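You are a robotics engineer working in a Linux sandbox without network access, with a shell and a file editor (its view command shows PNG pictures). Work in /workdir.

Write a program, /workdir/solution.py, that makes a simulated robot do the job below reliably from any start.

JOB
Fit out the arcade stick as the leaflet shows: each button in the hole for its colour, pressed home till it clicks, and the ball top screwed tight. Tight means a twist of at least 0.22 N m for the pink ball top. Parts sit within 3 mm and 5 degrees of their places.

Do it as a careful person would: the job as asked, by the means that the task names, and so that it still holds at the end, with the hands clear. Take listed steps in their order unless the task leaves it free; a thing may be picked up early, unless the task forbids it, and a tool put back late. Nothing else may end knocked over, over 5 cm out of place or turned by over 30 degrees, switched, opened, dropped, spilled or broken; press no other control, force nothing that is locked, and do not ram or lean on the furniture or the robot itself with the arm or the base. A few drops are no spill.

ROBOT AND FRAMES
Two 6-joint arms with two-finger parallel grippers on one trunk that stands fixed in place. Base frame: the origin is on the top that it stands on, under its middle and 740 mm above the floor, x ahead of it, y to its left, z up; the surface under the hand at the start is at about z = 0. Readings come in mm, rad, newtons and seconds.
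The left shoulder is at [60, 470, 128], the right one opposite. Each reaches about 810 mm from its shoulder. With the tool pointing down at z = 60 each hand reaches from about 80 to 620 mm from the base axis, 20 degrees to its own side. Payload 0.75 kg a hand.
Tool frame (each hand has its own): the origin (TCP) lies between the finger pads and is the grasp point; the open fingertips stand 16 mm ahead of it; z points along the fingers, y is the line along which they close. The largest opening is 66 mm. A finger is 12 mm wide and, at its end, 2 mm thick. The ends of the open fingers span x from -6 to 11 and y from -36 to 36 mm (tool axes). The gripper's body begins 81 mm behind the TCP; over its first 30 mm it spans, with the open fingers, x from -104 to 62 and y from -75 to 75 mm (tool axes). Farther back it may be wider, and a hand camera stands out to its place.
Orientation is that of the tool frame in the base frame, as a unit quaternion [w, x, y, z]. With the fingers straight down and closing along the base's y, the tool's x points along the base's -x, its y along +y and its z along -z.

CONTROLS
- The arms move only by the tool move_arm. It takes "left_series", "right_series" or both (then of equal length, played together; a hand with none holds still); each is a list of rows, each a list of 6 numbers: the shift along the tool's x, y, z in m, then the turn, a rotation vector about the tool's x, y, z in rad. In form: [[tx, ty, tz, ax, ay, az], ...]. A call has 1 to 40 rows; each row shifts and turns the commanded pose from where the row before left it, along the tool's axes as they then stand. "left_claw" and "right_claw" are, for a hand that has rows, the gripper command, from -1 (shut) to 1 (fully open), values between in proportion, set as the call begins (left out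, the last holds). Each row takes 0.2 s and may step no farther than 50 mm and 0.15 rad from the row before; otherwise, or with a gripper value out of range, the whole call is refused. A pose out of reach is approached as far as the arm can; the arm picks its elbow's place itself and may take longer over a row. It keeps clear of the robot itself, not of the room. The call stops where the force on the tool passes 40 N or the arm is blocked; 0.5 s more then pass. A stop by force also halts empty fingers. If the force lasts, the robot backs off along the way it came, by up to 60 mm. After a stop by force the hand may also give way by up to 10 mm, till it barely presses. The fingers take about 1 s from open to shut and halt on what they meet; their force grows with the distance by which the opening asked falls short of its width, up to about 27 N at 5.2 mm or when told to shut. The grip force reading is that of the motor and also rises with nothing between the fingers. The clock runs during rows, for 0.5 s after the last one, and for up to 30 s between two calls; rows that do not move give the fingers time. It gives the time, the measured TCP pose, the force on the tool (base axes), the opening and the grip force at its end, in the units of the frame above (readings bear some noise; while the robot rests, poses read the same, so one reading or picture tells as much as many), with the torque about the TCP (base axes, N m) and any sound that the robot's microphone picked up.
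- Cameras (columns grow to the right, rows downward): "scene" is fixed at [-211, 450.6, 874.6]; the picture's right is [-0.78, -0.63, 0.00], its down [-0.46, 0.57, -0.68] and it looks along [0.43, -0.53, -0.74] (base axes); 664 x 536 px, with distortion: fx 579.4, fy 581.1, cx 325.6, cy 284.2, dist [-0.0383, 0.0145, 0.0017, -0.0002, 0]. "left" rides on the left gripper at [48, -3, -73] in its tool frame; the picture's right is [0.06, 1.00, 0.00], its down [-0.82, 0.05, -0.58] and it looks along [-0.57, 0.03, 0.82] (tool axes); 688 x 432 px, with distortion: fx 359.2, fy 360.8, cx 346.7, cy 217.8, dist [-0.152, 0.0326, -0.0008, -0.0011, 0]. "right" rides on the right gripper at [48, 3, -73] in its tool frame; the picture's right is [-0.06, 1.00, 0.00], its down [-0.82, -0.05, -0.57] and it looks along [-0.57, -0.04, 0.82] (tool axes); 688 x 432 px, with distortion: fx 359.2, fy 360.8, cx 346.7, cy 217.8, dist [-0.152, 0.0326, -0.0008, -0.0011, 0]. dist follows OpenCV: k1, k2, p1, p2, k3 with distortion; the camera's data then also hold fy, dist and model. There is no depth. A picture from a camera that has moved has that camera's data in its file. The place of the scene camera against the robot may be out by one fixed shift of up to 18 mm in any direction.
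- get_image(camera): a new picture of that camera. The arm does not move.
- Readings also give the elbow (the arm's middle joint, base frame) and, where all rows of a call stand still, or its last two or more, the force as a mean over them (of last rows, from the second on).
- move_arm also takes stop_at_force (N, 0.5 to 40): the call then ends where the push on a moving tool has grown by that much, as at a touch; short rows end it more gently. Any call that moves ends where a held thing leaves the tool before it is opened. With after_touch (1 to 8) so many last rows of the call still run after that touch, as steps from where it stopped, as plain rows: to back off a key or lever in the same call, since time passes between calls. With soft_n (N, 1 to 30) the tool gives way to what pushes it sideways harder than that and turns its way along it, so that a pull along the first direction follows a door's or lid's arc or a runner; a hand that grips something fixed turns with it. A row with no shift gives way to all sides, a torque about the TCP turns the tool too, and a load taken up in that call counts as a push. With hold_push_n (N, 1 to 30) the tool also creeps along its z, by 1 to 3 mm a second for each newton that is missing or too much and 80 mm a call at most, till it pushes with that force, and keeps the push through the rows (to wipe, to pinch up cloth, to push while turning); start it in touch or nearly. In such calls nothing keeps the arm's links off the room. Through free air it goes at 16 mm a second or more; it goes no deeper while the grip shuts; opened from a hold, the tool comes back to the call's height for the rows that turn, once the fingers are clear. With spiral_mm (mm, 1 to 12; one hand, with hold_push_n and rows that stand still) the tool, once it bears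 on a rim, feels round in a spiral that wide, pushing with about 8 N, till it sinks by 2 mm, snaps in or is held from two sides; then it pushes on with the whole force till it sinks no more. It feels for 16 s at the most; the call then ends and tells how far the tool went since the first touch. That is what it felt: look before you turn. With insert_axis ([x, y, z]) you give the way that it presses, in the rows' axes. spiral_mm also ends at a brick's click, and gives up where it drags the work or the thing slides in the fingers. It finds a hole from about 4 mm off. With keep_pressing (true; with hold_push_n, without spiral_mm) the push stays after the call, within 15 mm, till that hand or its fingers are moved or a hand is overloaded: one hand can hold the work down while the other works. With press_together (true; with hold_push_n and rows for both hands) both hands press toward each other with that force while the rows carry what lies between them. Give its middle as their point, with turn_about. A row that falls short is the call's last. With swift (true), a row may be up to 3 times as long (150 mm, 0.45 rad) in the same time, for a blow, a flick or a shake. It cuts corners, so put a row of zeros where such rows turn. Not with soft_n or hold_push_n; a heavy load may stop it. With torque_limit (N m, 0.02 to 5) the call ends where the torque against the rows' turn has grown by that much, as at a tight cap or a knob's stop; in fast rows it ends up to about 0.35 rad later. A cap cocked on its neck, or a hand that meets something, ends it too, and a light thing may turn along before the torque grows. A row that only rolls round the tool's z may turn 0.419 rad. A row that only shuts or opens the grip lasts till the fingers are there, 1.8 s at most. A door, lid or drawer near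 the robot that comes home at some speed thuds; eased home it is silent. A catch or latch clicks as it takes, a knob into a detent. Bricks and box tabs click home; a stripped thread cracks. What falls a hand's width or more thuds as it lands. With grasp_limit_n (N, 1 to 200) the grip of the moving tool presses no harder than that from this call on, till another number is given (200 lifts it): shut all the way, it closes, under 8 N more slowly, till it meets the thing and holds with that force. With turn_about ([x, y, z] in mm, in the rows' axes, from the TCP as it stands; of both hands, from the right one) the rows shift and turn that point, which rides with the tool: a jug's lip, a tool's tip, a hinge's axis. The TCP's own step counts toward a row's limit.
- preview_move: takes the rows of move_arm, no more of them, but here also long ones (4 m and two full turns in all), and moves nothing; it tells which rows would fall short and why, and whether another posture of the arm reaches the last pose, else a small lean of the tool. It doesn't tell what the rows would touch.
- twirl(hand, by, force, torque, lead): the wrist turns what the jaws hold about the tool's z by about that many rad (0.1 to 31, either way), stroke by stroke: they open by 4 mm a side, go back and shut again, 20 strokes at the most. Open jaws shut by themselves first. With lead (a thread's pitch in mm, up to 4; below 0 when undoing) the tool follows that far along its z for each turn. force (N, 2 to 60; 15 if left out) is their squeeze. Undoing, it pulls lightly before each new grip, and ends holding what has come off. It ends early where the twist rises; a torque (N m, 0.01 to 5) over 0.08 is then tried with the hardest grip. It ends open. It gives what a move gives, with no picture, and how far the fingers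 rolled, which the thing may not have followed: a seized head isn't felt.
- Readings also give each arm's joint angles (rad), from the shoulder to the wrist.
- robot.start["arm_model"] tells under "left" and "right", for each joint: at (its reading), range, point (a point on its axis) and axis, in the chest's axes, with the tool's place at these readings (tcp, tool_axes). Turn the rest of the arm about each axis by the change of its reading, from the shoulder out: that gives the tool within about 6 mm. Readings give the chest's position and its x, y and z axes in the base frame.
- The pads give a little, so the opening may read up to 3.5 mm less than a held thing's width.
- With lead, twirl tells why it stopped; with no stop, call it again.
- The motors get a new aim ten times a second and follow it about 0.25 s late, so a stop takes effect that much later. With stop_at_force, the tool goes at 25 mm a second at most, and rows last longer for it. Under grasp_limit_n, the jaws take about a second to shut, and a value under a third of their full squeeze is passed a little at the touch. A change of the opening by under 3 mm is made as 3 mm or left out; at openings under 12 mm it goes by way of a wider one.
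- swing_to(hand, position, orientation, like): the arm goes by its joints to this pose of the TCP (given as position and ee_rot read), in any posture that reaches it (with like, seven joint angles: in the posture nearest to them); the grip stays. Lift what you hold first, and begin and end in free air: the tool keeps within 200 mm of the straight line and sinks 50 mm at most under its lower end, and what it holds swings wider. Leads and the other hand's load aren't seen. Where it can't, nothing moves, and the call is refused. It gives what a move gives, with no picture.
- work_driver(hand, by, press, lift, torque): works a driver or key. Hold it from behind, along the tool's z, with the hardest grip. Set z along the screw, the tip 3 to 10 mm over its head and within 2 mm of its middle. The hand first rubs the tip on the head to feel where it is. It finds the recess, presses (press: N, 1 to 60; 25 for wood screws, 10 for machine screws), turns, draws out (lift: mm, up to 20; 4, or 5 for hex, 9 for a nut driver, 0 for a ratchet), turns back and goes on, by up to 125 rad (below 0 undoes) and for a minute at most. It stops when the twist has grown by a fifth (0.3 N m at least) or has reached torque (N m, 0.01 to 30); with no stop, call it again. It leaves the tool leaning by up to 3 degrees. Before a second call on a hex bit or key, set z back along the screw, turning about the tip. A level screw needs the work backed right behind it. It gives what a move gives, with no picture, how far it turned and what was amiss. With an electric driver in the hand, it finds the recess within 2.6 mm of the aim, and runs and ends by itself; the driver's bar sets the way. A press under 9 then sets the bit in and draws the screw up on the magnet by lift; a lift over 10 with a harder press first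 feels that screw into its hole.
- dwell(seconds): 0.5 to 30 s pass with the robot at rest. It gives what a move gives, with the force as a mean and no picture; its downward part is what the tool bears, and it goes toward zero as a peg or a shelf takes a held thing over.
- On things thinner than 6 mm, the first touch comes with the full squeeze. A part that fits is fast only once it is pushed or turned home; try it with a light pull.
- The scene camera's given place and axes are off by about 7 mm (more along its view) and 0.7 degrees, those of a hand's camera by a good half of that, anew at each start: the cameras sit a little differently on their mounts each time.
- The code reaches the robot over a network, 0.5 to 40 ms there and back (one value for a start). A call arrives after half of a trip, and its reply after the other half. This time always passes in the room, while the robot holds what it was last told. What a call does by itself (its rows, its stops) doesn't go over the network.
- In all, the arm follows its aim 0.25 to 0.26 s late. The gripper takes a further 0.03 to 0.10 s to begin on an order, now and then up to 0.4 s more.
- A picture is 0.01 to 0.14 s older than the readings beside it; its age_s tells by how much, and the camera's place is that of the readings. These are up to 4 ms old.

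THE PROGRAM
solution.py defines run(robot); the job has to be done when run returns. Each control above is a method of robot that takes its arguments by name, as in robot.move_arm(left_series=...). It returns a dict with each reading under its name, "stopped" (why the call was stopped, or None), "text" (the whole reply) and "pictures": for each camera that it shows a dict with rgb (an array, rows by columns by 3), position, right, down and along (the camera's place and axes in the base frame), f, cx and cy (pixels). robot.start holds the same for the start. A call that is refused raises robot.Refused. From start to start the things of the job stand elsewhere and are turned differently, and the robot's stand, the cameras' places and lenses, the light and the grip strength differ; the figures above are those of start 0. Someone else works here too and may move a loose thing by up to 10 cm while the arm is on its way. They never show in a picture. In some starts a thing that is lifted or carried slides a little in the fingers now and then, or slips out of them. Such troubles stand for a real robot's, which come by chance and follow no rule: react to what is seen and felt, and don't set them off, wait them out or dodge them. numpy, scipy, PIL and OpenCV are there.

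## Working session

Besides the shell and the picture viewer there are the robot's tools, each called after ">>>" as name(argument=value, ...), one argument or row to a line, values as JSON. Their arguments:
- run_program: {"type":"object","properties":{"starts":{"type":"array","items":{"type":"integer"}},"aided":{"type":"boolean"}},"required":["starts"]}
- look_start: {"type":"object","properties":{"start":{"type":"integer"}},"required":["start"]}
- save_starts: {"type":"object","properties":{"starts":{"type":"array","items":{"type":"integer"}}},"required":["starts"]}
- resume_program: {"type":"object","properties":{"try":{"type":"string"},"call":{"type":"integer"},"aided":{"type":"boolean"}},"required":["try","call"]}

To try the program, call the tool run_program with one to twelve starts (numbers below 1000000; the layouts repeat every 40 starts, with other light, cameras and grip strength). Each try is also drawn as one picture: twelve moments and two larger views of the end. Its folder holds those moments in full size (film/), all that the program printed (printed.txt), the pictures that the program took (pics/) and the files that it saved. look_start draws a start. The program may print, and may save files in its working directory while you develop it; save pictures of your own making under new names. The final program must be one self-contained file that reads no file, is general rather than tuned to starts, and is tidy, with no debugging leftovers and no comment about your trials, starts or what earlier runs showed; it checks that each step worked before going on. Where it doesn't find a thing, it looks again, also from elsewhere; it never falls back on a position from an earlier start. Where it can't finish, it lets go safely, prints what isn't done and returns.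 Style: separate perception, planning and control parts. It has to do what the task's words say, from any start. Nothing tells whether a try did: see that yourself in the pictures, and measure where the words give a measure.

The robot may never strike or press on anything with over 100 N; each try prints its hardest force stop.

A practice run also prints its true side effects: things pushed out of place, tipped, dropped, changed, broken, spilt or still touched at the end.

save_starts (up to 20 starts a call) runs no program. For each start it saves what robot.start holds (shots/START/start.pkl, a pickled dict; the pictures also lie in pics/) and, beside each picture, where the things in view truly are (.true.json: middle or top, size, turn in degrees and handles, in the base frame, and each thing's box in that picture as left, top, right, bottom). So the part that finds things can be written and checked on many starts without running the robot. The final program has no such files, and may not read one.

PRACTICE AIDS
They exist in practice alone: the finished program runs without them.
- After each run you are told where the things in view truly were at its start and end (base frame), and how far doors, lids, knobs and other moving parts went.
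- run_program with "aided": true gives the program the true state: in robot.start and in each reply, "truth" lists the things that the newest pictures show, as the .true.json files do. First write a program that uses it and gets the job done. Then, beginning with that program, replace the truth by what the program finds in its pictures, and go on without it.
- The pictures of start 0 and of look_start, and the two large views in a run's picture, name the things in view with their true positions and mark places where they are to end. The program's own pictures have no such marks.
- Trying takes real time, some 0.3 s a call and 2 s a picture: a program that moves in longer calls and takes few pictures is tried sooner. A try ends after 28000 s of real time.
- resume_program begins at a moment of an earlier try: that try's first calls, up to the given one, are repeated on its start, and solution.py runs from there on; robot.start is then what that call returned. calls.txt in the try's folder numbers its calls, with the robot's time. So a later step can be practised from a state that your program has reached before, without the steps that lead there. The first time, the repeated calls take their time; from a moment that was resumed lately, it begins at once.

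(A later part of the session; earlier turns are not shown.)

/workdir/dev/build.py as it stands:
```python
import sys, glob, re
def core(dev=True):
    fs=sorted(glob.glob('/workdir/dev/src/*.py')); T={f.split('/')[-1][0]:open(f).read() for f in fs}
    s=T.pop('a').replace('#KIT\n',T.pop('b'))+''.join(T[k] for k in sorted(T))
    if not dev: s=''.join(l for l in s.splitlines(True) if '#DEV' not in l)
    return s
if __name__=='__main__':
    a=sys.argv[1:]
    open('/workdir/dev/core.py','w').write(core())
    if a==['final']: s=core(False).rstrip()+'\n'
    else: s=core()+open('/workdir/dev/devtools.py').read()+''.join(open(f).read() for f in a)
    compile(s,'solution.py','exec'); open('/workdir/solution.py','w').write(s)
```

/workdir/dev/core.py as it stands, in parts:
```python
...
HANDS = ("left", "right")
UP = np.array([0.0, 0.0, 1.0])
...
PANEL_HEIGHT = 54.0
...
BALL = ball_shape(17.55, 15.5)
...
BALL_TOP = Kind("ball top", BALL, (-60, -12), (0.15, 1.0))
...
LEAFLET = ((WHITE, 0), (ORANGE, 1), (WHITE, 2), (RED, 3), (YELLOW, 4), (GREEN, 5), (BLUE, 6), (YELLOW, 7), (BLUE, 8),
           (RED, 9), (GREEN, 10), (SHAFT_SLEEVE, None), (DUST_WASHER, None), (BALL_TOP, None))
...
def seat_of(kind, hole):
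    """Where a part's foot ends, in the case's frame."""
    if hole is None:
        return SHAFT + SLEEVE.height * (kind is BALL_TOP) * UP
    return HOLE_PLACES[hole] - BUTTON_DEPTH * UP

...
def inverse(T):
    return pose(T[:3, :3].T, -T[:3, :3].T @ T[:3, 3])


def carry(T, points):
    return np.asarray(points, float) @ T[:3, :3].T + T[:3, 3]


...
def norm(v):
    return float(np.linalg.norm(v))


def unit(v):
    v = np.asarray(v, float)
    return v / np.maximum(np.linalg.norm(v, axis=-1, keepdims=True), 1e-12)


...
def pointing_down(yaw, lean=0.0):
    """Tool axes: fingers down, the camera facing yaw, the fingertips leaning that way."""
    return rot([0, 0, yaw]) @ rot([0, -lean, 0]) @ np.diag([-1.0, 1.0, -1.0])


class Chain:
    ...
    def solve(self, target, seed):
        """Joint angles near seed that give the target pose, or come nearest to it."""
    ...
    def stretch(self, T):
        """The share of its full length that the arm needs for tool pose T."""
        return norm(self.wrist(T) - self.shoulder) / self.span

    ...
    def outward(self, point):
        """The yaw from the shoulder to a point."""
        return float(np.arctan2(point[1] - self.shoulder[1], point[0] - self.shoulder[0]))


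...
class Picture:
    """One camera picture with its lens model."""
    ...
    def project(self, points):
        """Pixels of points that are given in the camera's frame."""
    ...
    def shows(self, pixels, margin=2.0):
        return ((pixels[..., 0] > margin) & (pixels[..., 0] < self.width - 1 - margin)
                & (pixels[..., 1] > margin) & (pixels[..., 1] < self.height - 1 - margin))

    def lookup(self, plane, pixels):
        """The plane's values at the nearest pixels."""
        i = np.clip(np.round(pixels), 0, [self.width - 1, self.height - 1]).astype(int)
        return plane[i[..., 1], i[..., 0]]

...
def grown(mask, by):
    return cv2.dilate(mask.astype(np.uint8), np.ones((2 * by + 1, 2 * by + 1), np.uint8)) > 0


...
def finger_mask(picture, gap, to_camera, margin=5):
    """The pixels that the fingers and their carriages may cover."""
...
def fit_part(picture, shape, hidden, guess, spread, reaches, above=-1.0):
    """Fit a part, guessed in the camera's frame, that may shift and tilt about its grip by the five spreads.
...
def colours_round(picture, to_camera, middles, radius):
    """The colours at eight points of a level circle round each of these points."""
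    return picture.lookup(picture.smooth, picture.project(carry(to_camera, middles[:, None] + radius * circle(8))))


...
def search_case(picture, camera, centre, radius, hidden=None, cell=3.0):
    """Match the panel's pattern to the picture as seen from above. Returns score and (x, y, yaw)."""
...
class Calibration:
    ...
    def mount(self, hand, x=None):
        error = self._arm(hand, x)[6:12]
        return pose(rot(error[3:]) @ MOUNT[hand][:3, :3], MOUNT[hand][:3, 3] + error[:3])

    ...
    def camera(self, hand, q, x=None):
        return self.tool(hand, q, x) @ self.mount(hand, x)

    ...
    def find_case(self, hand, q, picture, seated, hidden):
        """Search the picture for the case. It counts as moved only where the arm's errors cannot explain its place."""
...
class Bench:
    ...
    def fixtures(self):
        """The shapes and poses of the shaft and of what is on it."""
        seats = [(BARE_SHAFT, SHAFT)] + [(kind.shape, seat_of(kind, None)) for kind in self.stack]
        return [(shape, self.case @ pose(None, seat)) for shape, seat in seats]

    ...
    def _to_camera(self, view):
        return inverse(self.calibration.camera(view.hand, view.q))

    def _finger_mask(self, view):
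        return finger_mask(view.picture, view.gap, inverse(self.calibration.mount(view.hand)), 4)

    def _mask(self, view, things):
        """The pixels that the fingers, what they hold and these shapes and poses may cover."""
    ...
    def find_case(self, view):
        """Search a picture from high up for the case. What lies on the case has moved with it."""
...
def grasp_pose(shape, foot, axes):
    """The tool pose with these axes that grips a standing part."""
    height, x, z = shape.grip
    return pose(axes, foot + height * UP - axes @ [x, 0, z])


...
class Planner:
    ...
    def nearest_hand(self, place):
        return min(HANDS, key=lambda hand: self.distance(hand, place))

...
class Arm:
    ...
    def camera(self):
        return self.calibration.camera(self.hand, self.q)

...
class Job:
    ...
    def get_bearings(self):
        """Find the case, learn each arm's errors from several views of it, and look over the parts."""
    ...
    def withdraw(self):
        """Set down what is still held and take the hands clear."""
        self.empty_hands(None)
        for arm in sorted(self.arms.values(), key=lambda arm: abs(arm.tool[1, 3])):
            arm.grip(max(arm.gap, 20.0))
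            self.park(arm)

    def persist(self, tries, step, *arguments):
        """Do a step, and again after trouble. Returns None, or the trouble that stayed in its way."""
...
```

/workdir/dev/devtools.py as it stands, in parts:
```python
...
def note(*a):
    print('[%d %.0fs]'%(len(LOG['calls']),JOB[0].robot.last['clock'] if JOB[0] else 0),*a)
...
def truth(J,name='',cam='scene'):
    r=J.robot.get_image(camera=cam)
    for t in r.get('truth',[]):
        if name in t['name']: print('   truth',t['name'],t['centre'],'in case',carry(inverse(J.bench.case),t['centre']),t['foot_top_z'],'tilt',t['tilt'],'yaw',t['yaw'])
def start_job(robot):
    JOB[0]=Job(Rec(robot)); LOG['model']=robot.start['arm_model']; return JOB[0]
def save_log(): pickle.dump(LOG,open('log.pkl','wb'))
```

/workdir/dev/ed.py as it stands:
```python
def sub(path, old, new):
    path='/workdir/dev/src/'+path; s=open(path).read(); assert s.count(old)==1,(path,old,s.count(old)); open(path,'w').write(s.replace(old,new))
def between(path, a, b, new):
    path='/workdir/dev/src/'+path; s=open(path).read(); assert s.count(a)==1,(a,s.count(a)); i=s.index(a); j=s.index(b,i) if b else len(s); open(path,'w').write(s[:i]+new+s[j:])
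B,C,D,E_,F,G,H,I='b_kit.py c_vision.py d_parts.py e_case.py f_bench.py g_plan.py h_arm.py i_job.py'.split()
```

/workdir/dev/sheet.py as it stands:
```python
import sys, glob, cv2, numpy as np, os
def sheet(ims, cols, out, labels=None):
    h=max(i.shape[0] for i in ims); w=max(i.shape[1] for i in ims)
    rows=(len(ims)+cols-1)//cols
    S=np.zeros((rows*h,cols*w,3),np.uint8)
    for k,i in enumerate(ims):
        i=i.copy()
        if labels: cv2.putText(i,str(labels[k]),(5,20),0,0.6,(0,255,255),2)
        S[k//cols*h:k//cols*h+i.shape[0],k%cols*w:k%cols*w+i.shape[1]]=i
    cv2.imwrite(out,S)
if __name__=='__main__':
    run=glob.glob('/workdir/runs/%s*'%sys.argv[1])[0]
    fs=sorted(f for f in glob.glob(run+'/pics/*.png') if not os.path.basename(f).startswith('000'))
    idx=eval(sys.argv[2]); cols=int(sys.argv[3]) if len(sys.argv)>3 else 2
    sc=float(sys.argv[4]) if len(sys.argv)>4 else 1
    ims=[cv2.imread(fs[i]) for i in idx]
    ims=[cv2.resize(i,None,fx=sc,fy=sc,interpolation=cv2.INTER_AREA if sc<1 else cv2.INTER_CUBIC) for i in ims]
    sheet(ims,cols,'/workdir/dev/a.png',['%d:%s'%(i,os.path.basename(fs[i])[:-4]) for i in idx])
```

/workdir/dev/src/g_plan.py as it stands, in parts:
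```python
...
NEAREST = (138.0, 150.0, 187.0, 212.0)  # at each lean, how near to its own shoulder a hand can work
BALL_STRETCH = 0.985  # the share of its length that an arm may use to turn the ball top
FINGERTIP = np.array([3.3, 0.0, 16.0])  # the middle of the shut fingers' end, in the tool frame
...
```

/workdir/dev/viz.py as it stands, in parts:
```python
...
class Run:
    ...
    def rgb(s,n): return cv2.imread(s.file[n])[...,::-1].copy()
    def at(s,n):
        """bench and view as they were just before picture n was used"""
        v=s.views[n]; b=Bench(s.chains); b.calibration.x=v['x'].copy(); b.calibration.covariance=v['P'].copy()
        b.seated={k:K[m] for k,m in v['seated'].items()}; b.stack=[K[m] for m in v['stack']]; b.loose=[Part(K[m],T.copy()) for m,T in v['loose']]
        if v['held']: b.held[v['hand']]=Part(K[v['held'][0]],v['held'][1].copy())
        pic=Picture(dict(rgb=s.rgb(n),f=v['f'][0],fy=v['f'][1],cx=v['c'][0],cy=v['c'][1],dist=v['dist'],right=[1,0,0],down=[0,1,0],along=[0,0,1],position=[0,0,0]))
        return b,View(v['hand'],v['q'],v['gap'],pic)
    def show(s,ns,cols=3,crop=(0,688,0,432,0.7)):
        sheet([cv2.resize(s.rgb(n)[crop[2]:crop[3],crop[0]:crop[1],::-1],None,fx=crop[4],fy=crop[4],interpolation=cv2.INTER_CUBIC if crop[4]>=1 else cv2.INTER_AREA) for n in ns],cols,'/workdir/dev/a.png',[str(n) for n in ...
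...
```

```bash
cd /workdir && cat > dev/st.py <<'E'
"""attempt statistics: python3 dev/st.py 022 026"""
import sys,glob,re,collections,numpy as np
S=collections.defaultdict(list); D=[]; T=[]
for a in sys.argv[1:]:
  for d in sorted(glob.glob('/workdir/runs/%s*'%a)):
    key=None;n=0
    for l in open(d+'/printed.txt').read().split('\n')+['] ROUTE end x left 0.0 x']:
        if 'ROUTE' in l:
            if key and n: S[key].append(n)
            r=l.split('ROUTE')[1].strip(); lean=round(float(re.findall(r'(?:left|right) ([\d.]+)',r)[0])); name={'sha':'sleeve','dus':'washer','bal':'ball','sma':'small'}.get(r[:3],'large'); key=(name,lean); n=0
        if '] sunk' in l: n+=1
        if '] down' in l: D.append(np.array(l.split('[')[2].strip(' ]').split(),float))
for k in sorted(S): print(k,dict(sorted(collections.Counter(S[k]).items())))
D=np.array(D); print('down',len(D),'p50,90,99',np.percentile(np.linalg.norm(D,axis=1),[50,90,99]).round(1))
E
python3 dev/st.py 022; python3 dev/st.py 026; awk '/ROUTE dust washer/{p=1} p{print}' runs/026_start25/printed.txt | cut -c1-150 | head -90
```

```text
('ball', 0) {1: 6}
('large', 0) {1: 59, 2: 1}
('sleeve', 0) {1: 2}
('sleeve', 10) {1: 3}
('sleeve', 20) {1: 2}
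('small', 0) {1: 17, 2: 1}
('small', 10) {1: 4}
('small', 20) {1: 2}
('washer', 0) {1: 4}
('washer', 10) {1: 2}
('washer', 30) {1: 1}
down 135 p50,90,99 [ 1.3  3.5 19.2]
('ball', 0) {1: 8}
('ball', 10) {1: 1}
('ball', 20) {2: 1}
('large', 0) {1: 79}
('large', 10) {2: 1}
('sleeve', 0) {1: 3}
('sleeve', 10) {5: 1}
('sleeve', 20) {1: 4, 2: 2}
('small', 0) {1: 16}
('small', 10) {1: 4}
('small', 20) {1: 7, 2: 2, 4: 1}
('washer', 0) {1: 2, 2: 1}
('washer', 10) {1: 3}
('washer', 20) {1: 3, 6: 1}
down 168 p50,90,99 [1.  1.8 5.4]
[296 540s] ROUTE dust washer None left 20.0 None
[298 546s] hover dust washer [326.7 236.3  17. ] q1.00 moved [-2.78  2.08 -0.2 ]
[299 548s] down [-0.16 -0.53 -0.51]
[300 549s] gripped 36.5
[302 554s] carried in hand [ 3.4   0.11 14.73] [-18.2    0.39] q 1.00 gap 34.2
[306 560s] line up [ 0.29 -0.22 -0.97] tilt 0.4 in hand [ 3.37  0.13 14.81] [-18.2    0.52] q 0.98 (90, 90)
[309 565s]   missed by [-0.87  0.27 -0.92]
[311 567s] line up [-0.06  0.1   0.44] tilt 0.5 in hand [ 3.33  0.09 14.88] [-18.04   0.54] q 0.97 (87, 89)
[313 573s] sunk [-0.7  -0.15 -1.7 ] tilt 0.4 in hand [ 3.46  0.12 14.91] [-18.13   0.36] q 0.97 (81, 82) [  6.4 -10.1   0. ]
[315 578s] sunk [-1.3   0.27 -2.38] tilt 0.8 in hand [ 3.58  0.12 14.94] [-18.24   0.43] q 0.91 (81, 81) [ 7.  -9.6 -0.6]
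[317 582s]   missed by [-1.02  0.6  -1.36]
[319 584s] line up [-1.21 -0.21  1.37] tilt 0.4 in hand [ 3.62  0.1  14.84] [-18.26   0.5 ] q 1.00 (84, 86)
[321 587s] line up [-0.17 -0.34  0.99] tilt 0.0 in hand [ 3.64  0.1  14.82] [-18.29   0.48] q 0.95 (87, 88)
[323 592s] sunk [ 1.23 -2.37 -1.52] tilt 0.2 in hand [ 3.68  0.11 14.84] [-18.28   0.41] q 0.98 (100, 100) [ 5.  -7.3 -1.5]
[326 596s] line up [ 0.43 -0.47  0.22] tilt 0.3 in hand [ 3.71  0.09 14.77] [-18.32   0.37] q 0.97 (87, 87)
[328 601s] sunk [ 0.91 -1.13 -1.53] tilt 0.3 in hand [ 3.82  0.09 14.84] [-18.37   0.33] q 0.98 (93, 93) [ 6.9 -8.2  0.6]
[331 605s] line up [ 0.03 -1.29 -1.87] tilt 0.3 in hand [ 3.86  0.12 14.77] [-18.43   0.33] q 0.94 (83, 84)
[333 607s] line up [-0.07 -0.77 -1.91] tilt 0.3 in hand [ 3.91  0.1  14.67] [-18.56   0.29] q 0.92 (80, 81)
[335 613s] sunk [-1.79  0.44 -2.97] tilt 0.5 in hand [ 4.03  0.07 14.71] [-18.51   0.41] q 0.94 (77, 79) [ 4.9 -6.1 -0.9]
[338 616s] line up [-0.05 -0.4   0.72] tilt 0.3 in hand [ 4.04  0.08 14.68] [-18.61   0.39] q 0.97 (87, 88)
[340 622s] sunk [-0.26 -0.1  -4.31] tilt 0.4 in hand [ 4.14  0.1  14.8 ] [-18.58   0.34] q 0.89 (82, 82) [ 12.  -15.7  -1.8]
[343 626s] SURPRISE [-0.    0.02 -0.01] 53.75897473836363
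[344 626s] fitted dust washer q 0.83 colour 1.00 (array([-0.28,  0.23, -1.54]), np.float64(0.0))
[344 626s] ROUTE ball top None left 0.0 [392.13  32.42  54.  ]
[346 633s] hover ball top [311.6 310.    5.8] q1.00 moved [ 3.3  -0.4   0.61]
[347 635s] down [ 0.8  -1.45  1.13]
[348 637s] again [ 0.3  -0.24  0.51]
[349 638s] gripped 33.4
[351 643s] carried in hand [-0.41  0.13 21.39] [0.22 0.08] q 0.87 gap 33.4
[353 647s] set down [0.32 0.89 0.31]
[355 649s] ROUTE ball top None right 20.0 None
[358 660s] hover ball top [392.9  31.2  54. ] q1.00 moved [0.47 0.21 0.01]
[359 662s] down [ 0.86 -0.61  0.42]
[360 663s] gripped 33.0
[362 667s] carried in hand [ 3.48  0.08 19.34] [-19.56   0.12] q 0.98 gap 33.0
[366 673s] line up [ 0.48 -0.18 -1.16] tilt 0.4 in hand [ 3.52  0.03 19.24] [-19.57   0.12] q 1.00 (99, 100)
[368 676s] sunk [ 0.38 -1.63 -0.26] tilt 0.6 in hand [ 3.56 -0.01 19.09] [-19.57   0.12] q 1.00 (58, 65) [-4.1 -8.2  1.1]
[371 682s] line up [ 0.66 -0.33 -1.45] tilt 0.0 in hand [ 3.56  0.04 19.26] [-19.57   0.12] q 1.00 (99, 101)
[373 685s] sunk [ 0.02  0.11 -3.97] tilt 0.2 in hand [ 3.49  0.04 19.06] [-19.57   0.12] q 1.00 (56, 62) [-3.7 -9.  -1.1]
[376 689s] fitted ball top q 1.00 colour 1.00 (array([0.01, 0.03, 6.08]), np.float64(0.0))
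[378 692s] fitted ball top q 0.97 colour 1.00 (array([0.12, 0.19, 5.66]), np.float64(0.0))
[381 700s] SURPRISE [ 0.   -0.01  0.02 -0.   -0.01  0.  ] 65.01836916624313
[383 703s] centred [-0.36  0.32 -0.42] lean 0.0
[385 707s] stroke to 2.57 33.0 0.0
[387 709s] centred [ 0.6  -0.59 -0.77] lean 0.0
[389 712s] fitted ball top q 0.94 colour 1.00 (array([0.19, 0.06, 5.17]), np.float64(0.0))
[390 713s] centred [0.17 0.02 0.26] lean 0.0
[392 717s] stroke to 2.57 33.2 0.01
[396 723s] centred [-0.92  0.23 -2.83] lean 0.0
[398 726s] fitted ball top q 0.91 colour 1.00 (array([0.21, 0.07, 4.33]), np.float64(0.0))
[399 727s] centred [ 0.16  0.78 -1.25] lean 0.0
[401 732s] stroke to 2.58 33.0 0.05
[403 735s] SURPRISE [-0.    0.01 -0.02  0.    0.01 -0.  ] 77.71630676887379
[404 735s] centred [0.12 0.56 8.55] lean 0.0
[406 738s] fitted ball top q 0.92 colour 1.00 (array([0.21, 0.05, 3.5 ]), np.float64(0.0))
[407 741s] SURPRISE [ 0.   -0.01  0.03 -0.   -0.02 -0.01] 71.40887238065945
[408 742s] centred [ 0.8   0.23 -6.98] lean 0.0
Trouble: the fingers missed the ball top
[412 746s] fitted ball top q 0.89 colour 1.00 (array([0.02, 0.13, 3.64]), np.float64(0.0))
[414 747s] fitted ball top q 0.92 colour 1.00 (array([0.03, 0.13, 3.66]), np.float64(0.0))
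[417 752s] centred [ 0.06 -0.05 -1.18] lean 0.0
[419 757s] stroke to 2.58 33.2 0.04
[421 759s] centred [ 0.74 -0.49 -1.03] lean 0.0
[423 762s] fitted ball top q 0.89 colour 1.00 (array([0.23, 0.04, 2.76]), np.float64(0.0))
[425 765s] centred [ 0.81  0.24 -2.7 ] lean 0.0
[427 769s] stroke to 2.57 31.9 0.02
[430 773s] centred [-0.46 -0.14  2.05] lean 0.0
[432 776s] fitted ball top q 0.92 colour 1.00 (array([0.22, 0.06, 1.88]), np.float64(0.0))
[434 779s] centred [ 0.52  0.21 -0.82] lean 0.0
[436 790s] stroke to 2.58 33.0 0.05
[438 791s] centred [ 0.67 -0.55 -1.45] lean 0.0
[440 794s] fitted ball top q 0.89 colour 1.00 (array([0.21, 0.05, 1.11]), np.float64(0.0))
[442 798s] centred [ 0.26  0.45 -3.95] lean 0.0
[444 806s] stroke to 2.58 31.5 0.02
[447 810s] centred [ 0.65  0.46 -3.48] lean 0.0
[449 813s] fitted ball top q 0.94 colour 1.00 (array([0.21, 0.06, 0.34]), np.float64(0.0))
[450 814s] centred [-0.22  0.19 -6.72] lean 0.0
[452 818s]    << stopped in row 12 (right hand): the torque grew by the amount asked; the commanded pose is now the measured one
[452 818s] stroke to -0.80 31.1 -0.18
[456 825s] SURPRISE [-0.    0.01 -0.02  0.    0.01  0.  ] 57.171755435962595
[457 826s] centred [-0.18 -0.41  3.75] lean 0.0
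[459 828s] fitted ball top q 0.86 colour 1.00 (array([0.25, 0.1 , 0.03]), np.float64(0.0))
[461 831s] centred [ 0.53  0.63 -1.94] lean 0.0
[470 838s] tighten [0.05 0.18 0.25 0.27 0.28 0.29 0.32 0.36 0.38] [ 0.19 -0.54  0.01] 33.0 33.2
Done: all buttons have clicked home and the ball top is tight.
   truth arcade stick case [329.0, -39.0, 44.0] in case [ -2.22   1.5  -10.  ] [0.0, 89.0] tilt 0 yaw -177.0
   truth shaft sleeve [414.0, -26.0, 66.0] in case [-87.79  -7.01  12.  ] [54.0, 79.0] tilt 0 yaw -79.0
   truth dust washer [413.0, -26.0, 55.0] in case [-86.79  -7.06   1.  ] [54.0, 56.0] tilt 0 yaw -78.0
   truth red arcade button [266.0, -11.0, 48.0] in case [ 59.21 -29.78  -6.  ] [34.0, 62.0] tilt 0 yaw -52.0
   truth yellow arcade button [305.0, -49.0, 48.0] in case [22.27 10.22 -6.  ] [34.0, 62.0] tilt 0 yaw -82.0
```

```bash
cd /workdir/dev && python3 - <<'E'
from ed import *
between(H,'        if surprise @ np.linalg.solve(','        gain = ','''        oddness = surprise @ np.linalg.solve(H @ self.covariance @ H.T + noise, surprise) / 40
        if oddness > 1.5: note("SURPRISE", surprise, oddness) #DEV
        noise *= max(1.0, oddness)
''')
E
cat > e12.py <<'E'
def run(robot):
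    global BALL_STRETCH
    J=start_job(robot)
    try:
        J.get_bearings()
        foot=carry(J.bench.case,seat_of(BALL_TOP,None)); hand=J.planner.nearest_hand(foot); ch=J.arms[hand].chain
        BALL_STRETCH=ch.stretch(grasp_pose(BALL,foot,pointing_down(ch.outward(foot),np.radians(6))))
        for step in LEAFLET[11:]: print(J.persist(4,J.fit,*step))
        J.withdraw(); truth(J,'ball')
    except Exception: traceback.print_exc(file=sys.stdout)
    finally: save_log(); print(' '*2100+'.')
E
cd .. && python3 dev/build.py dev/e12.py
```

```text
(no output)
```

>>> run_program(
  starts=[21,33],
  aided=true,
)

```text
start 21: the program ran to its end; ended at 320 s after 174 calls; force stops 0; side effects: none; picture: runs/027_start21/film.png
truly, at the start (base frame, mm): arcade stick case middle [293.0, -67.0, 44.0], turned -166.0 degrees; shaft sleeve middle [333.0, 166.0, 17.0], turned -88.0 degrees; dust washer middle [330.0, 241.0, 17.0], turned -88.0 degrees; red arcade button middle [300.0, -355.0, 18.0], turned -90.0 degrees; yellow arcade button middle [225.0, -280.0, 18.0], turned -90.0 degrees; green arcade button middle [375.0, -355.0, 18.0], turned -90.0 degrees; blue arcade button middle [225.0, -430.0, 18.0], turned -90.0 degrees; yellow arcade button middle [300.0, -430.0, 18.0], turned -90.0 degrees; blue arcade button middle [375.0, -280.0, 18.0], turned -90.0 degrees; red arcade button middle [225.0, -355.0, 18.0], turned -90.0 degrees; green arcade button middle [300.0, -280.0, 18.0], turned -90.0 degrees; small white button middle [231.0, 237.0, 18.0], turned -88.0 degrees; small orange button middle [233.0, 162.0, 18.0], turned -88.0 degrees; small white button middle [228.0, 312.0, 18.0], turned -88.0 degrees; pink ball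 top middle [328.0, 316.0, 20.0], turned -88.0 degrees; purple t-shirt middle [592.0, 438.0, 44.0], its own corners (two of the hem, then the upper outer ends) [[498.0, 430.0, 3.0], [602.0, 456.0, 2.0], [511.0, 309.0, 12.0], [523.0, 497.0, 1.0]], the middle of its top edge [702.0, 406.0, 5.0], 12% lying open
truly, at the end (base frame, mm): arcade stick case middle [293.0, -67.0, 44.0], turned -166.0 degrees; shaft sleeve middle [373.0, -39.0, 66.0], turned -105.0 degrees; dust washer middle [373.0, -39.0, 55.0], turned -127.0 degrees; red arcade button middle [300.0, -355.0, 18.0], turned -90.0 degrees; yellow arcade button middle [225.0, -280.0, 18.0], turned -90.0 degrees; green arcade button middle [375.0, -355.0, 18.0], turned -90.0 degrees; blue arcade button middle [225.0, -430.0, 18.0], turned -90.0 degrees; yellow arcade button middle [300.0, -430.0, 18.0], turned -90.0 degrees; blue arcade button middle [375.0, -280.0, 18.0], turned -90.0 degrees; red arcade button middle [225.0, -355.0, 18.0], turned -90.0 degrees; green arcade button middle [300.0, -280.0, 18.0], turned -90.0 degrees; small white button middle [228.0, 240.0, 18.0], turned -88.0 degrees; small orange button middle [231.0, 165.0, 18.0], turned -88.0 degrees; small white button middle [225.0, 315.0, 18.0], turned -88.0 degrees; pink ball top middle [374.0, -39.0, 95.0], turned -147.0 degrees; white button tray middle [315.0, -360.0, 6.0], turned -90.0 degrees
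red [-0.21  1.41  1.75] lean 6.0
[153 294s] fitted ball top q 0.92 colour 1.00 (array([ 0.25,  0.12, -0.08]), np.float64(0.0))
[156 298s] centred [ 0.22  0.28 -0.07] lean 6.0
[168 308s] tighten [0.05 0.21 0.23 0.22 0.26 0.27 0.3  0.32 0.39 0.28 0.42 0.42] [ 1.11 -0.41  0.17] 32.8 25.2
None
   truth pink ball top [374.0, -39.0, 95.0] in case [-88.26 -12.74  41.  ] [79.0, 112.0] tilt 0 yaw -147.0
                                                                                                                                                                                                                                                                                                                                                                                                                                                                                                                                                                                                                                                                                                                                                                                                                                                                                                                                                                                                                                                                                                                                                                                                                                                                                                                                                                                                                                                                                                                                                                                                                                                                                                                                                                                                                                                                                                                                                                                                                                                                                  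                                                                                                  .

start 33: the program ran to its end; ended at 44 s after 22 calls; force stops 0; side effects: none; picture: runs/027_start33/film.png
truly, at the start (base frame, mm): arcade stick case middle [315.0, -70.0, 44.0], turned -89.0 degrees; shaft sleeve middle [338.0, 164.0, 17.0], turned -88.0 degrees; dust washer middle [336.0, 239.0, 17.0], turned -88.0 degrees; red arcade button middle [294.0, -366.0, 18.0], turned -89.0 degrees; yellow arcade button middle [217.0, -293.0, 18.0], turned -89.0 degrees; green arcade button middle [369.0, -364.0, 18.0], turned -89.0 degrees; blue arcade button middle [221.0, -443.0, 18.0], turned -89.0 degrees; yellow arcade button middle [296.0, -441.0, 18.0], turned -89.0 degrees; blue arcade button middle [367.0, -289.0, 18.0], turned -89.0 degrees; red arcade button middle [219.0, -368.0, 18.0], turned -89.0 degrees; green arcade button middle [292.0, -291.0, 18.0], turned -89.0 degrees; small white button middle [236.0, 235.0, 18.0], turned -88.0 degrees; small orange button middle [238.0, 160.0, 18.0], turned -88.0 degrees; small white button middle [233.0, 310.0, 18.0], turned -88.0 degrees; pink ball top middle [333.0, 314.0, 20.0], turned -88.0 degrees; purple t-shirt middle [592.0, 438.0, 44.0], its own corners (two of the hem, then the upper outer ends) [[498.0, 430.0, 3.0], [602.0, 456.0, 2.0], [511.0, 309.0, 12.0], [523.0, 497.0, 1.0]], the middle of its top edge [702.0, 406.0, 5.0], 12% lying open
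truly, at the end (base frame, mm): arcade stick case middle [315.0, -70.0, 44.0], turned -89.0 degrees; shaft sleeve middle [338.0, 164.0, 17.0], turned -88.0 degrees; dust washer middle [336.0, 239.0, 17.0], turned -88.0 degrees; red arcade button middle [294.0, -366.0, 18.0], turned -89.0 degrees; yellow arcade button middle [217.0, -293.0, 18.0], turned -89.0 degrees; green arcade button middle [369.0, -364.0, 18.0], turned -89.0 degrees; blue arcade button middle [221.0, -443.0, 18.0], turned -89.0 degrees; yellow arcade button middle [296.0, -441.0, 18.0], turned -89.0 degrees; blue arcade button middle [367.0, -289.0, 18.0], turned -89.0 degrees; red arcade button middle [219.0, -368.0, 18.0], turned -89.0 degrees; green arcade button middle [292.0, -291.0, 18.0], turned -89.0 degrees; small white button middle [236.0, 235.0, 18.0], turned -88.0 degrees; small orange button middle [238.0, 160.0, 18.0], turned -88.0 degrees; small white button middle [233.0, 310.0, 18.0], turned -88.0 degrees; pink ball top middle [333.0, 314.0, 20.0], turned -88.0 degrees; white button tray middle [309.0, -370.0, 6.0], turned -89.0 degrees
 [ 216.3 -291.3    3.5] q0.82]
Traceback (most recent call last):
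  File "solution.py", line 1942, in run
    J.get_bearings()
    ~~~~~~~~~~~~~~^^
  File "solution.py", line 1501, in get_bearings
    self.look_for_case(arm)
    ~~~~~~~~~~~~~~~~~~^^^^^
  File "solution.py", line 1524, in look_for_case
    raise Trouble("the case is not to be seen")
<run_path>.Trouble: the case is not to be seen
                                                                                                                                                                                                                                                                                                                                                                                                                                                                                                                                                                                                                                                                                                                                                                                                                                                                                                                                                                                                                                                                                                                                                                                                                                                                                                                                                                                                                                                                                                                                                                                                                                                                                                                                                                                                                                                                                                                                                                                                                                                                                                                                                    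                                .
```

```bash
cd /workdir && for s in 21 33; do awk '/fitted ball/{p=1} p{print}' runs/027_start$s/printed.txt | grep -v "fitted" | cut -c1-130 | head -50; done
```

```text
[95 182s] centred [ 0.2  -0.01 -0.1 ] lean 6.0
[97 188s] stroke to 2.57 33.1 0.0
[99 190s] centred [-0.49 -0.14  0.15] lean 6.0
[102 194s] centred [0.09 0.06 0.3 ] lean 6.0
[104 200s] stroke to 2.56 33.1 0.0
[106 201s] centred [-0.31  0.46  0.25] lean 6.0
[109 205s] centred [-0.53  0.34  1.33] lean 6.0
[111 211s] stroke to 2.57 32.8 0.05
[113 213s] centred [-0.28  0.26  0.9 ] lean 6.0
[117 219s] centred [ 0.04 -0.13 -0.2 ] lean 6.0
[119 226s] stroke to 2.56 33.1 0.06
[121 227s] centred [-0.46 -0.92  0.69] lean 6.0
[125 234s] centred [-0.09 -0.39 -0.31] lean 6.0
[127 239s] stroke to 2.56 33.1 0.03
[129 240s] centred [-0.43  0.7   0.54] lean 6.0
[132 245s] centred [-0.07 -0.17  0.3 ] lean 6.0
[134 260s] stroke to 2.57 33.1 0.04
[136 261s] centred [-0.15 -0.04  1.04] lean 6.0
[139 266s] centred [-0.11  0.2   1.78] lean 6.0
[141 278s] stroke to 2.56 33.1 0.02
[143 279s] centred [0.02 0.46 1.97] lean 6.0
[147 286s] centred [-0.69 -0.61 -1.36] lean 6.0
[149 290s]    << stopped in row 10 (right hand): the torque grew by the amount asked; the commanded pose is now the measured one
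[149 290s] stroke to -1.25 33.1 -0.17
[151 292s] centred [-0.21  1.41  1.75] lean 6.0
[156 298s] centred [ 0.22  0.28 -0.07] lean 6.0
[168 308s] tighten [0.05 0.21 0.23 0.22 0.26 0.27 0.3  0.32 0.39 0.28 0.42 0.42] [ 1.11 -0.41  0.17] 32.8 25.2
None
   truth pink ball top [374.0, -39.0, 95.0] in case [-88.26 -12.74  41.  ] [79.0, 112.0] tilt 0 yaw -147.0
                                                                                                                                  
```

```bash
cd /workdir && sed -i 's/^BALL_STRETCH = 0.985/BALL_STRETCH = 0.97/' dev/src/g_plan.py && head -8 runs/027_start33/printed.txt | cut -c1-200; python3 - <<'E'
import sys,time; sys.path.insert(0,'dev')
from viz import *
R=Run('027_start33'); ns=sorted(R.views); print(ns)
for n in ns:
    b,v=R.at(n); c=b.calibration
    if n>10 or n<3:
        cam=c.camera(v.hand,v.q); aim = cam[:3, 3] + cam[:3, 2] * (cam[2, 3] - PANEL_HEIGHT) * 0.8
        print(n,v.hand,search_case(v.picture,cam,aim,200,b._mask(v,[]),2.5), b.find_case(v), getattr(c,'last',None))
R.show([2,4]+[n for n in ns if n>10][:4],3)
E
```

```text
[4 8s] case [319.79 -73.78  -1.63] (0.3397965729236603, True, np.float64(0.8162797299577265)) (507, 512)
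[6 12s] cal (457, 479)
[8 17s] cal (410, 410)
[10 21s] survey right [ 330.  -352.5  210. ] [red button [ 293.8 -364.7    5.1] q0.98, yellow button [ 295.7 -440.     5.1] q0.93, blue button [ 366.3 -287.6    4.7] q0.88, green button [ 368.5 -362.8
[12 24s] survey right [ 190.  -352.5  210. ] [red button [ 292.9 -364.7    4.5] q0.97, blue button [ 366.7 -287.5    3.1] q0.97, yellow button [ 295.2 -440.     4.3] q0.96, red button [ 218.3 -366.9  
Traceback (most recent call last):
  File "solution.py", line 1942, in run
    J.get_bearings()
[2, 4, 6, 8, 10, 12, 14, 16, 18, 20, 22]
2 right (0.19062086939811707, array([312.39, -71.51,  -1.68])) False None
12 right (0.15011858940124512, array([ 370.79, -235.91,   -0.79])) False None
14 left (0.1709543764591217, array([473.52, -72.39,  -1.57])) False None
16 left (0.159660205245018, array([468.99, -28.92,  -1.26])) False None
18 left (0.15169653296470642, array([472.17, -78.08,  -1.94])) False None
20 left (0.13950662314891815, array([ 129.45, -181.03,    0.58])) False None
22 left (0.15938933193683624, array([439.42, -68.22,   1.57])) False None
```

View /workdir/dev/a.png

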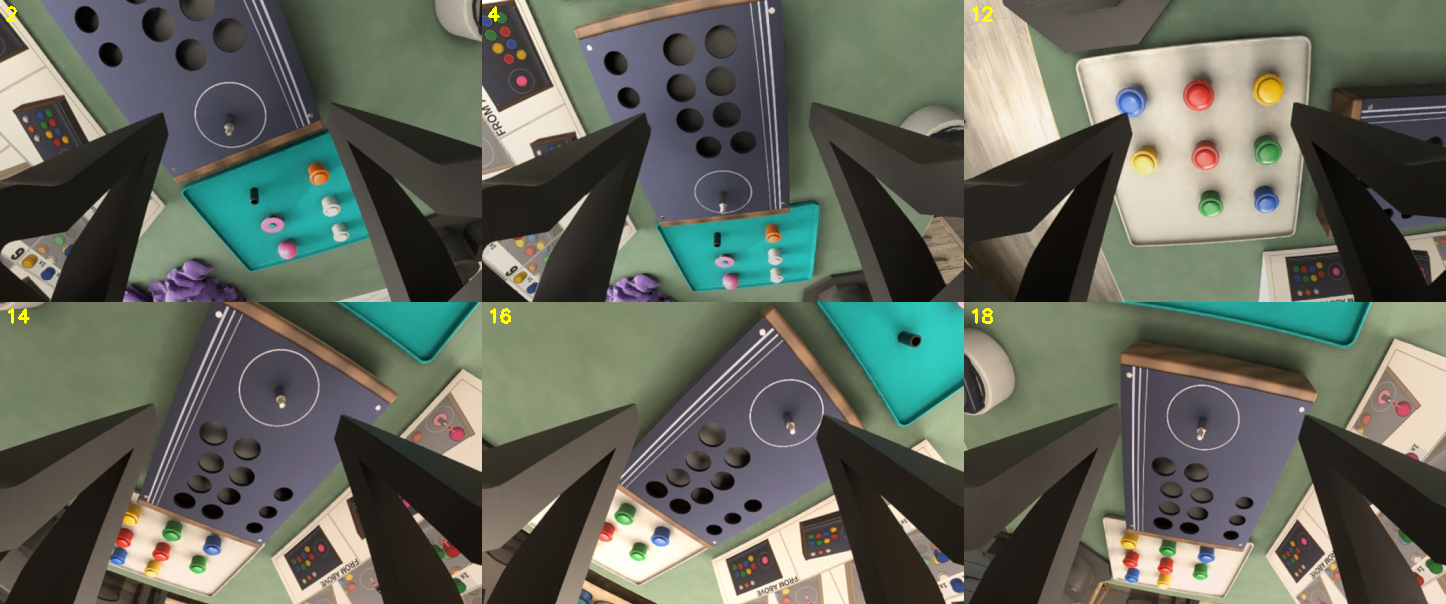

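```bash
cd /workdir && cat > dev/wb.py <<'E'
import sys,time; sys.path.insert(0,'dev')
from viz import *
rows=[]
seen=set()
for d in sorted(glob.glob('runs/02[01267]*'))[::-1]:
    s=d.split('start')[1]
    if s in seen or not glob.glob(d+'/log.pkl'): continue
    seen.add(s); R=Run(d.split('/')[-1])
    for hand in HANDS:
        ns=[n for n in sorted(R.views) if R.views[n]['hand']==hand and 2<n<24]
        out=[]
        for n in ns:
            try: b,v=R.at(n)
            except Exception as e: continue
            pic=v.picture; tc=b._to_camera(v)
            fm=finger_mask(pic,v.gap,inverse(b.calibration.mount(hand)),0); fm=~grown(~fm,8)
            fm[300:]=False
            f=pic.smooth[fm].mean(axis=0)
            g=np.array([[x,y,0] for x in np.arange(-120,-30,6.) for y in np.arange(35,90,6.)]+[[x,y,0] for x in np.arange(-40,10,6.) for y in np.arange(20,90,6.)])
            P=carry(tc@b.case,g); px=pic.project(P); ok=pic.shows(px)&~pic.lookup(b._finger_mask(v),px)&(unit(P)[:,2]>0.6)
            if ok.sum()<30: continue
            p=np.median(pic.lookup(pic.smooth,px[ok]),axis=0)
            out.append(np.r_[np.log((f+6)/(f[1]+6))[[0,2]],f[1],np.log((p+6)/(p[1]+6))[[0,2]],p[1]])
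        if out:
            out=np.array(out); m=np.median(out,axis=0); rows.append(m); print(s,hand[0],m,'sd f',out[:,:2].std(0),'p',out[:,3:5].std(0)) if (abs(m[1])>0.1 or m[4]<0.22) else 0
rows=np.array(rows); print(len(rows)); print('mean',rows.mean(0),'sd',rows.std(0)); print('panel-finger', (rows[:,3:5]-rows[:,:2]).mean(0),(rows[:,3:5]-rows[:,:2]).std(0)); print(np.corrcoef(rows.T)[[0,1],[3,4]], np.polyfit(rows[:,1],rows[:,4],1)); print(np.sort(rows[:,4])); print(np.sort(rows[:,4]-rows[:,1]))
E
python3 dev/wb.py
```

```text
33 l [ 0.08 -0.14 47.35  0.04  0.14 99.98] sd f [0.01 0.  ] p [0. 0.]
33 r [  0.04  -0.11  47.12  -0.01   0.18 100.31] sd f [0.01 0.01] p [0.23 0.17]
23 l [ -0.04  -0.06  51.79  -0.02   0.2  126.14] sd f [0.04 0.02] p [0.01 0.02]
18 l [  0.01  -0.1   54.59  -0.01   0.19 105.46] sd f [0.02 0.01] p [0.   0.01]
9 l [ -0.02  -0.04  54.22   0.01   0.19 134.47] sd f [0.02 0.02] p [0.01 0.01]
9 r [  0.01  -0.06  41.46  -0.     0.2  118.23] sd f [0.02 0.01] p [0.61 0.09]
13 l [-0.01 -0.08 56.47 -0.01  0.21 96.85] sd f [0.02 0.02] p [0.   0.01]
13 r [ 0.03 -0.11 39.51  0.    0.19 92.32] sd f [0.02 0.02] p [0.01 0.01]
1 r [-0.03 -0.09 44.64 -0.04  0.2  83.55] sd f [0.06 0.01] p [0.64 0.11]
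50
mean [ -0.03  -0.02  50.51  -0.04   0.26 101.61] sd [ 0.05  0.05  8.3   0.04  0.04 13.5 ]
panel-finger [-0.01  0.28] [0.02 0.02]
[0.86 0.93] [0.86 0.28]
[0.14 0.18 0.19 0.19 0.19 0.2  0.2  0.2  0.21 0.22 0.22 0.22 0.22 0.23 0.23 0.24 0.24 0.24 0.25 0.25 0.25 0.25 0.26 0.26 0.26 0.26 0.26 0.27 0.27 0.27 0.27 0.27 0.27 0.28 0.28 0.28 0.29
 0.29 0.29 0.29 0.29 0.3  0.3  0.31 0.31 0.31 0.31 0.32 0.32 0.35]
[0.23 0.24 0.24 0.25 0.26 0.26 0.26 0.26 0.27 0.27 0.27 0.27 0.27 0.27 0.28 0.28 0.28 0.28 0.28 0.28 0.28 0.28 0.28 0.28 0.29 0.29 0.29 0.29 0.29 0.29 0.29 0.29 0.29 0.29 0.29 0.29 0.29
 0.29 0.29 0.29 0.29 0.29 0.3  0.3  0.3  0.3  0.3  0.3  0.31 0.31]
```

```bash
cd /workdir && cat > dev/wb2.py <<'E'
import sys,time,json,collections; sys.path.insert(0,'dev')
from viz import *
rows=[]; seen=set(); C=collections.defaultdict(list)
def tint(pic,gap,mount):
    fm=~grown(~finger_mask(pic,gap,inverse(mount),0),8); fm[300:]=False
    c=pic.smooth[fm]; c=c[c.max(axis=1)<2*np.median(c)+20]
    f=c.mean(axis=0)+6; return f/f[1]
for d in sorted(glob.glob('runs/02[01267]*'))[::-1]:
    s=d.split('start')[1]
    if s in seen or not glob.glob(d+'/log.pkl'): continue
    seen.add(s); R=Run(d.split('/')[-1])
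    for hand in HANDS:
        ns=[n for n in sorted(R.views) if R.views[n]['hand']==hand]
        if len(ns)<3: continue
        b,v=R.at(ns[2]); vv=R.views[ns[2]]
        p0=Picture(dict(rgb=cv2.imread('shots/%s/pics/000_%s.png'%(s,hand))[...,::-1].copy(),f=vv['f'][0],fy=vv['f'][1],cx=vv['c'][0],cy=vv['c'][1],dist=vv['dist'],right=[1,0,0],down=[0,1,0],along=[0,0,1],position=[0,0,0]))
        t0=tint(p0,65.9,b.calibration.mount(hand)); t1=tint(v.picture,v.gap,b.calibration.mount(hand))
        pan=[]
        for n in ns[1:60:2]:
            b,v=R.at(n); pic=v.picture; tc=b._to_camera(v); hid=b._mask(v,b.fixtures())
            g=np.array([[x,y,0] for x in np.arange(-120,-30,6.) for y in np.arange(35,90,6.)]+[[x,y,0] for x in np.arange(-40,10,6.) for y in np.arange(20,90,6.)])
            P=carry(tc@b.case,g); px=pic.project(P); ok=pic.shows(px)&~pic.lookup(hid,px)&(unit(P)[:,2]>0.6)
            if ok.sum()>30 and n<30: pan.append(np.median(pic.lookup(pic.smooth,px[ok]),axis=0))
            for p in b.loose:
                P=carry(tc@p.pose,p.kind.shape.rim*UP); px=pic.project(P)
                if pic.shows(px,30) and unit(P)[2]>0.7 and not pic.lookup(grown(hid,20),px) and norm(P)<330:
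                    if fit_part(pic,p.kind.shape,hid,tc@p.pose,(2,2,1,.01,.01),(4,2,2))[1]>0.85:
                        c=np.median(colours_round(pic,tc@p.pose,p.kind.shape.rim*UP[None],0.58*p.kind.shape.radius)[0],axis=0)
                        C[p.kind.name].append((c,t0,int(s),n))
        if pan:
            p=np.median(pan,axis=0)+6; rows.append(np.log(np.r_[t0[[0,2]],t1[[0,2]],(p/p[1])[[0,2]]]))
pickle.dump((rows,dict(C)),open('/tmp/wb.pkl','wb'))
rows=np.array(rows); print(len(rows),'start tint',(rows[:,4:]-rows[:,:2]).mean(0),(rows[:,4:]-rows[:,:2]).std(0),'later tint',(rows[:,4:]-rows[:,2:4]).mean(0),(rows[:,4:]-rows[:,2:4]).std(0))
for k,v in C.items():
    c=np.array([x[0] for x in v]); t=np.array([x[1] for x in v])
    for name,cc in (('raw',c),('bal',np.minimum(c/t,255))):
        h,s,b=cv2.cvtColor(np.float32(cc)[None]/255,cv2.COLOR_RGB2HSV)[0].T; h=(h+90)%360-90
        print('%-20s'%k,name,len(c),*[np.percentile(x,[0,1,50,99,100]).round(2 if i else 0) for i,x in enumerate((h,s,b))])
E
time python3 dev/wb2.py
```

```text
49 start tint [-0.1   0.28] [0.18 0.06] later tint [-0.08  0.25] [0.17 0.06]
red button           raw 45 [-0.  0.  3.  6.  6.] [0.57 0.59 0.73 0.8  0.8 ] [0.54 0.55 0.77 0.96 0.97]
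red button           bal 45 [-1. -1.  2.  4.  4.] [0.52 0.52 0.72 0.79 0.8 ] [0.56 0.56 0.79 0.94 0.96]
green button         raw 36 [124. 124. 132. 139. 140.] [0.41 0.41 0.59 0.73 0.73] [0.32 0.33 0.52 0.79 0.8 ]
green button         bal 36 [133. 133. 136. 140. 141.] [0.45 0.45 0.59 0.72 0.72] [0.32 0.33 0.52 0.79 0.8 ]
ball top             raw 26 [-49. -48. -26. -18. -18.] [0.36 0.37 0.55 0.59 0.6 ] [0.66 0.67 0.92 1.   1.  ]
ball top             bal 26 [-46. -46. -28. -23. -23.] [0.36 0.36 0.54 0.58 0.58] [0.65 0.66 0.92 1.   1.  ]
blue button          raw 23 [217. 217. 221. 223. 223.] [0.55 0.56 0.67 0.78 0.79] [0.49 0.5  0.63 0.85 0.86]
blue button          bal 23 [220. 220. 222. 223. 223.] [0.62 0.62 0.7  0.77 0.77] [0.5  0.51 0.66 0.89 0.9 ]
dust washer          raw 31 [-87. -84. -56. 157. 187.] [0.   0.   0.11 0.5  0.57] [0.91 0.92 1.   1.   1.  ]
dust washer          bal 31 [-75. -74. -60. 252. 263.] [0.   0.   0.1  0.47 0.54] [0.87 0.89 1.   1.   1.  ]
yellow button        raw 30 [42. 43. 48. 52. 52.] [0.58 0.59 0.76 0.9  0.9 ] [0.62 0.63 0.87 0.99 0.99]
yellow button        bal 30 [43. 43. 47. 53. 54.] [0.53 0.54 0.74 0.91 0.91] [0.63 0.64 0.87 0.98 0.99]
small white button   raw 30 [-89. -58.  50. 219. 227.] [0.   0.   0.03 0.53 0.61] [0.74 0.75 0.94 1.   1.  ]
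small white button   bal 30 [-72. -70.  31. 259. 266.] [0.   0.   0.03 0.54 0.59] [0.74 0.75 0.96 1.   1.  ]
small orange button  raw 20 [12. 13. 25. 31. 32.] [0.41 0.42 0.77 0.89 0.89] [0.76 0.77 0.93 1.   1.  ]
small orange button  bal 20 [10. 12. 24. 30. 30.] [0.41 0.42 0.74 0.88 0.88] [0.77 0.77 0.93 1.   1.  ]
shaft sleeve         raw 33 [ 28.  53. 180. 223. 232.] [0.02 0.02 0.26 0.71 0.73] [0.09 0.11 0.26 0.58 0.59]
shaft sleeve         bal 33 [185. 185. 190. 221. 223.] [0.06 0.06 0.23 0.73 0.75] [0.1  0.11 0.27 0.62 0.63]
real	0m51.648s
user	0m49.714s
sys	0m1.749s
```

```bash
cd /workdir && python3 - <<'E'
import pickle,numpy as np
np.set_printoptions(precision=2,suppress=True,linewidth=190)
rows,C=pickle.load(open('/tmp/wb.pkl','rb')); r=np.array(rows); ok=np.abs(r[:,4])<0.15; r=r[ok]
print(len(r),'raw',r[:,4:].mean(0),r[:,4:].std(0),'start tint',(r[:,4:]-r[:,:2]).mean(0),(r[:,4:]-r[:,:2]).std(0),'later tint',(r[:,4:]-r[:,2:4]).mean(0),(r[:,4:]-r[:,2:4]).std(0))
print(np.sort(r[:,5]-r[:,1])); print(np.sort(r[:,5]-r[:,3]))
print([(x[2],x[3],x[0]) for x in C['small white button'] if x[0].min()<0.7*x[0].max()])
E
```

```text
44 raw [-0.05  0.25] [0.04 0.06] start tint [-0.05  0.29] [0.03 0.05] later tint [-0.03  0.26] [0.03 0.05]
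[0.1  0.12 0.23 0.24 0.25 0.26 0.26 0.26 0.26 0.27 0.27 0.27 0.28 0.28 0.29 0.29 0.29 0.29 0.29 0.3  0.3  0.3  0.3  0.3  0.3  0.3  0.3  0.3  0.3  0.31 0.31 0.31 0.31 0.31 0.31 0.32 0.32
 0.32 0.32 0.32 0.33 0.33 0.33 0.34]
[0.07 0.1  0.2  0.21 0.22 0.23 0.23 0.24 0.24 0.25 0.25 0.26 0.26 0.26 0.26 0.26 0.27 0.27 0.27 0.27 0.27 0.28 0.28 0.28 0.28 0.28 0.28 0.28 0.28 0.29 0.29 0.29 0.29 0.29 0.29 0.29 0.3
 0.3  0.3  0.3  0.3  0.3  0.31 0.31]
[(23, 22, array([238.49, 139.75,  93.46], dtype=float32)), (16, 22, array([225.55, 170.33, 146.58], dtype=float32))]
```

```bash
cd /workdir && sed -n 1,14p runs/026_start23/printed.txt | cut -c1-420 | grep -v "survey right"; python3 - <<'E'
import sys,time; sys.path.insert(0,'dev')
from viz import *
ims=[]
for r in ('026_start23','022_start16'):
    R=Run(r); ims+=[cv2.resize(R.rgb(n)[...,::-1],None,fx=0.7,fy=0.7,interpolation=cv2.INTER_AREA) for n in (18,20,22)]
sheet(ims,3,'dev/a.png',list('123456'))
E
```

```text
[2 4s] case [282.02 -67.35  -1.6 ] (0.4306674599647522, True, np.float64(1.3397012495388905)) (287, 287)
[4 9s] cal (468, 473)
[6 14s] cal (391, 396)
[12 26s] case [275.28 -60.4   -1.56] (0.5371131896972656, True, np.float64(2.3633790733562416)) (535, 535)
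[14 31s] cal (374, 374)
[16 36s] cal (408, 411)
[18 42s] survey left [330.  352.5 210. ] [dust washer [327.3 260.2  16.6] q1.00, ball top [343.5 333.5   4.9] q1.00]
[20 45s] survey left [190.  352.5 210. ] [dust washer [326.4 260.6  17.2] q1.00, ball top [343.4 333.7   5.1] q1.00, small white button [212.5 209.6   6.6] q0.94, small white button [228.3 282.7   8. ] q0.85, small white button [244.7 355.5   7.8] q0.78]
[20 45s] ROUTE small white button 0 left 20.0 None
Trouble: the small white button is not where it was
[22 51s] ROUTE small white button 0 left 20.0 None
[24 58s] hover small white button [229.4 281.7   6.2] q0.95 moved [ 1.15 -1.04 -1.77]
```

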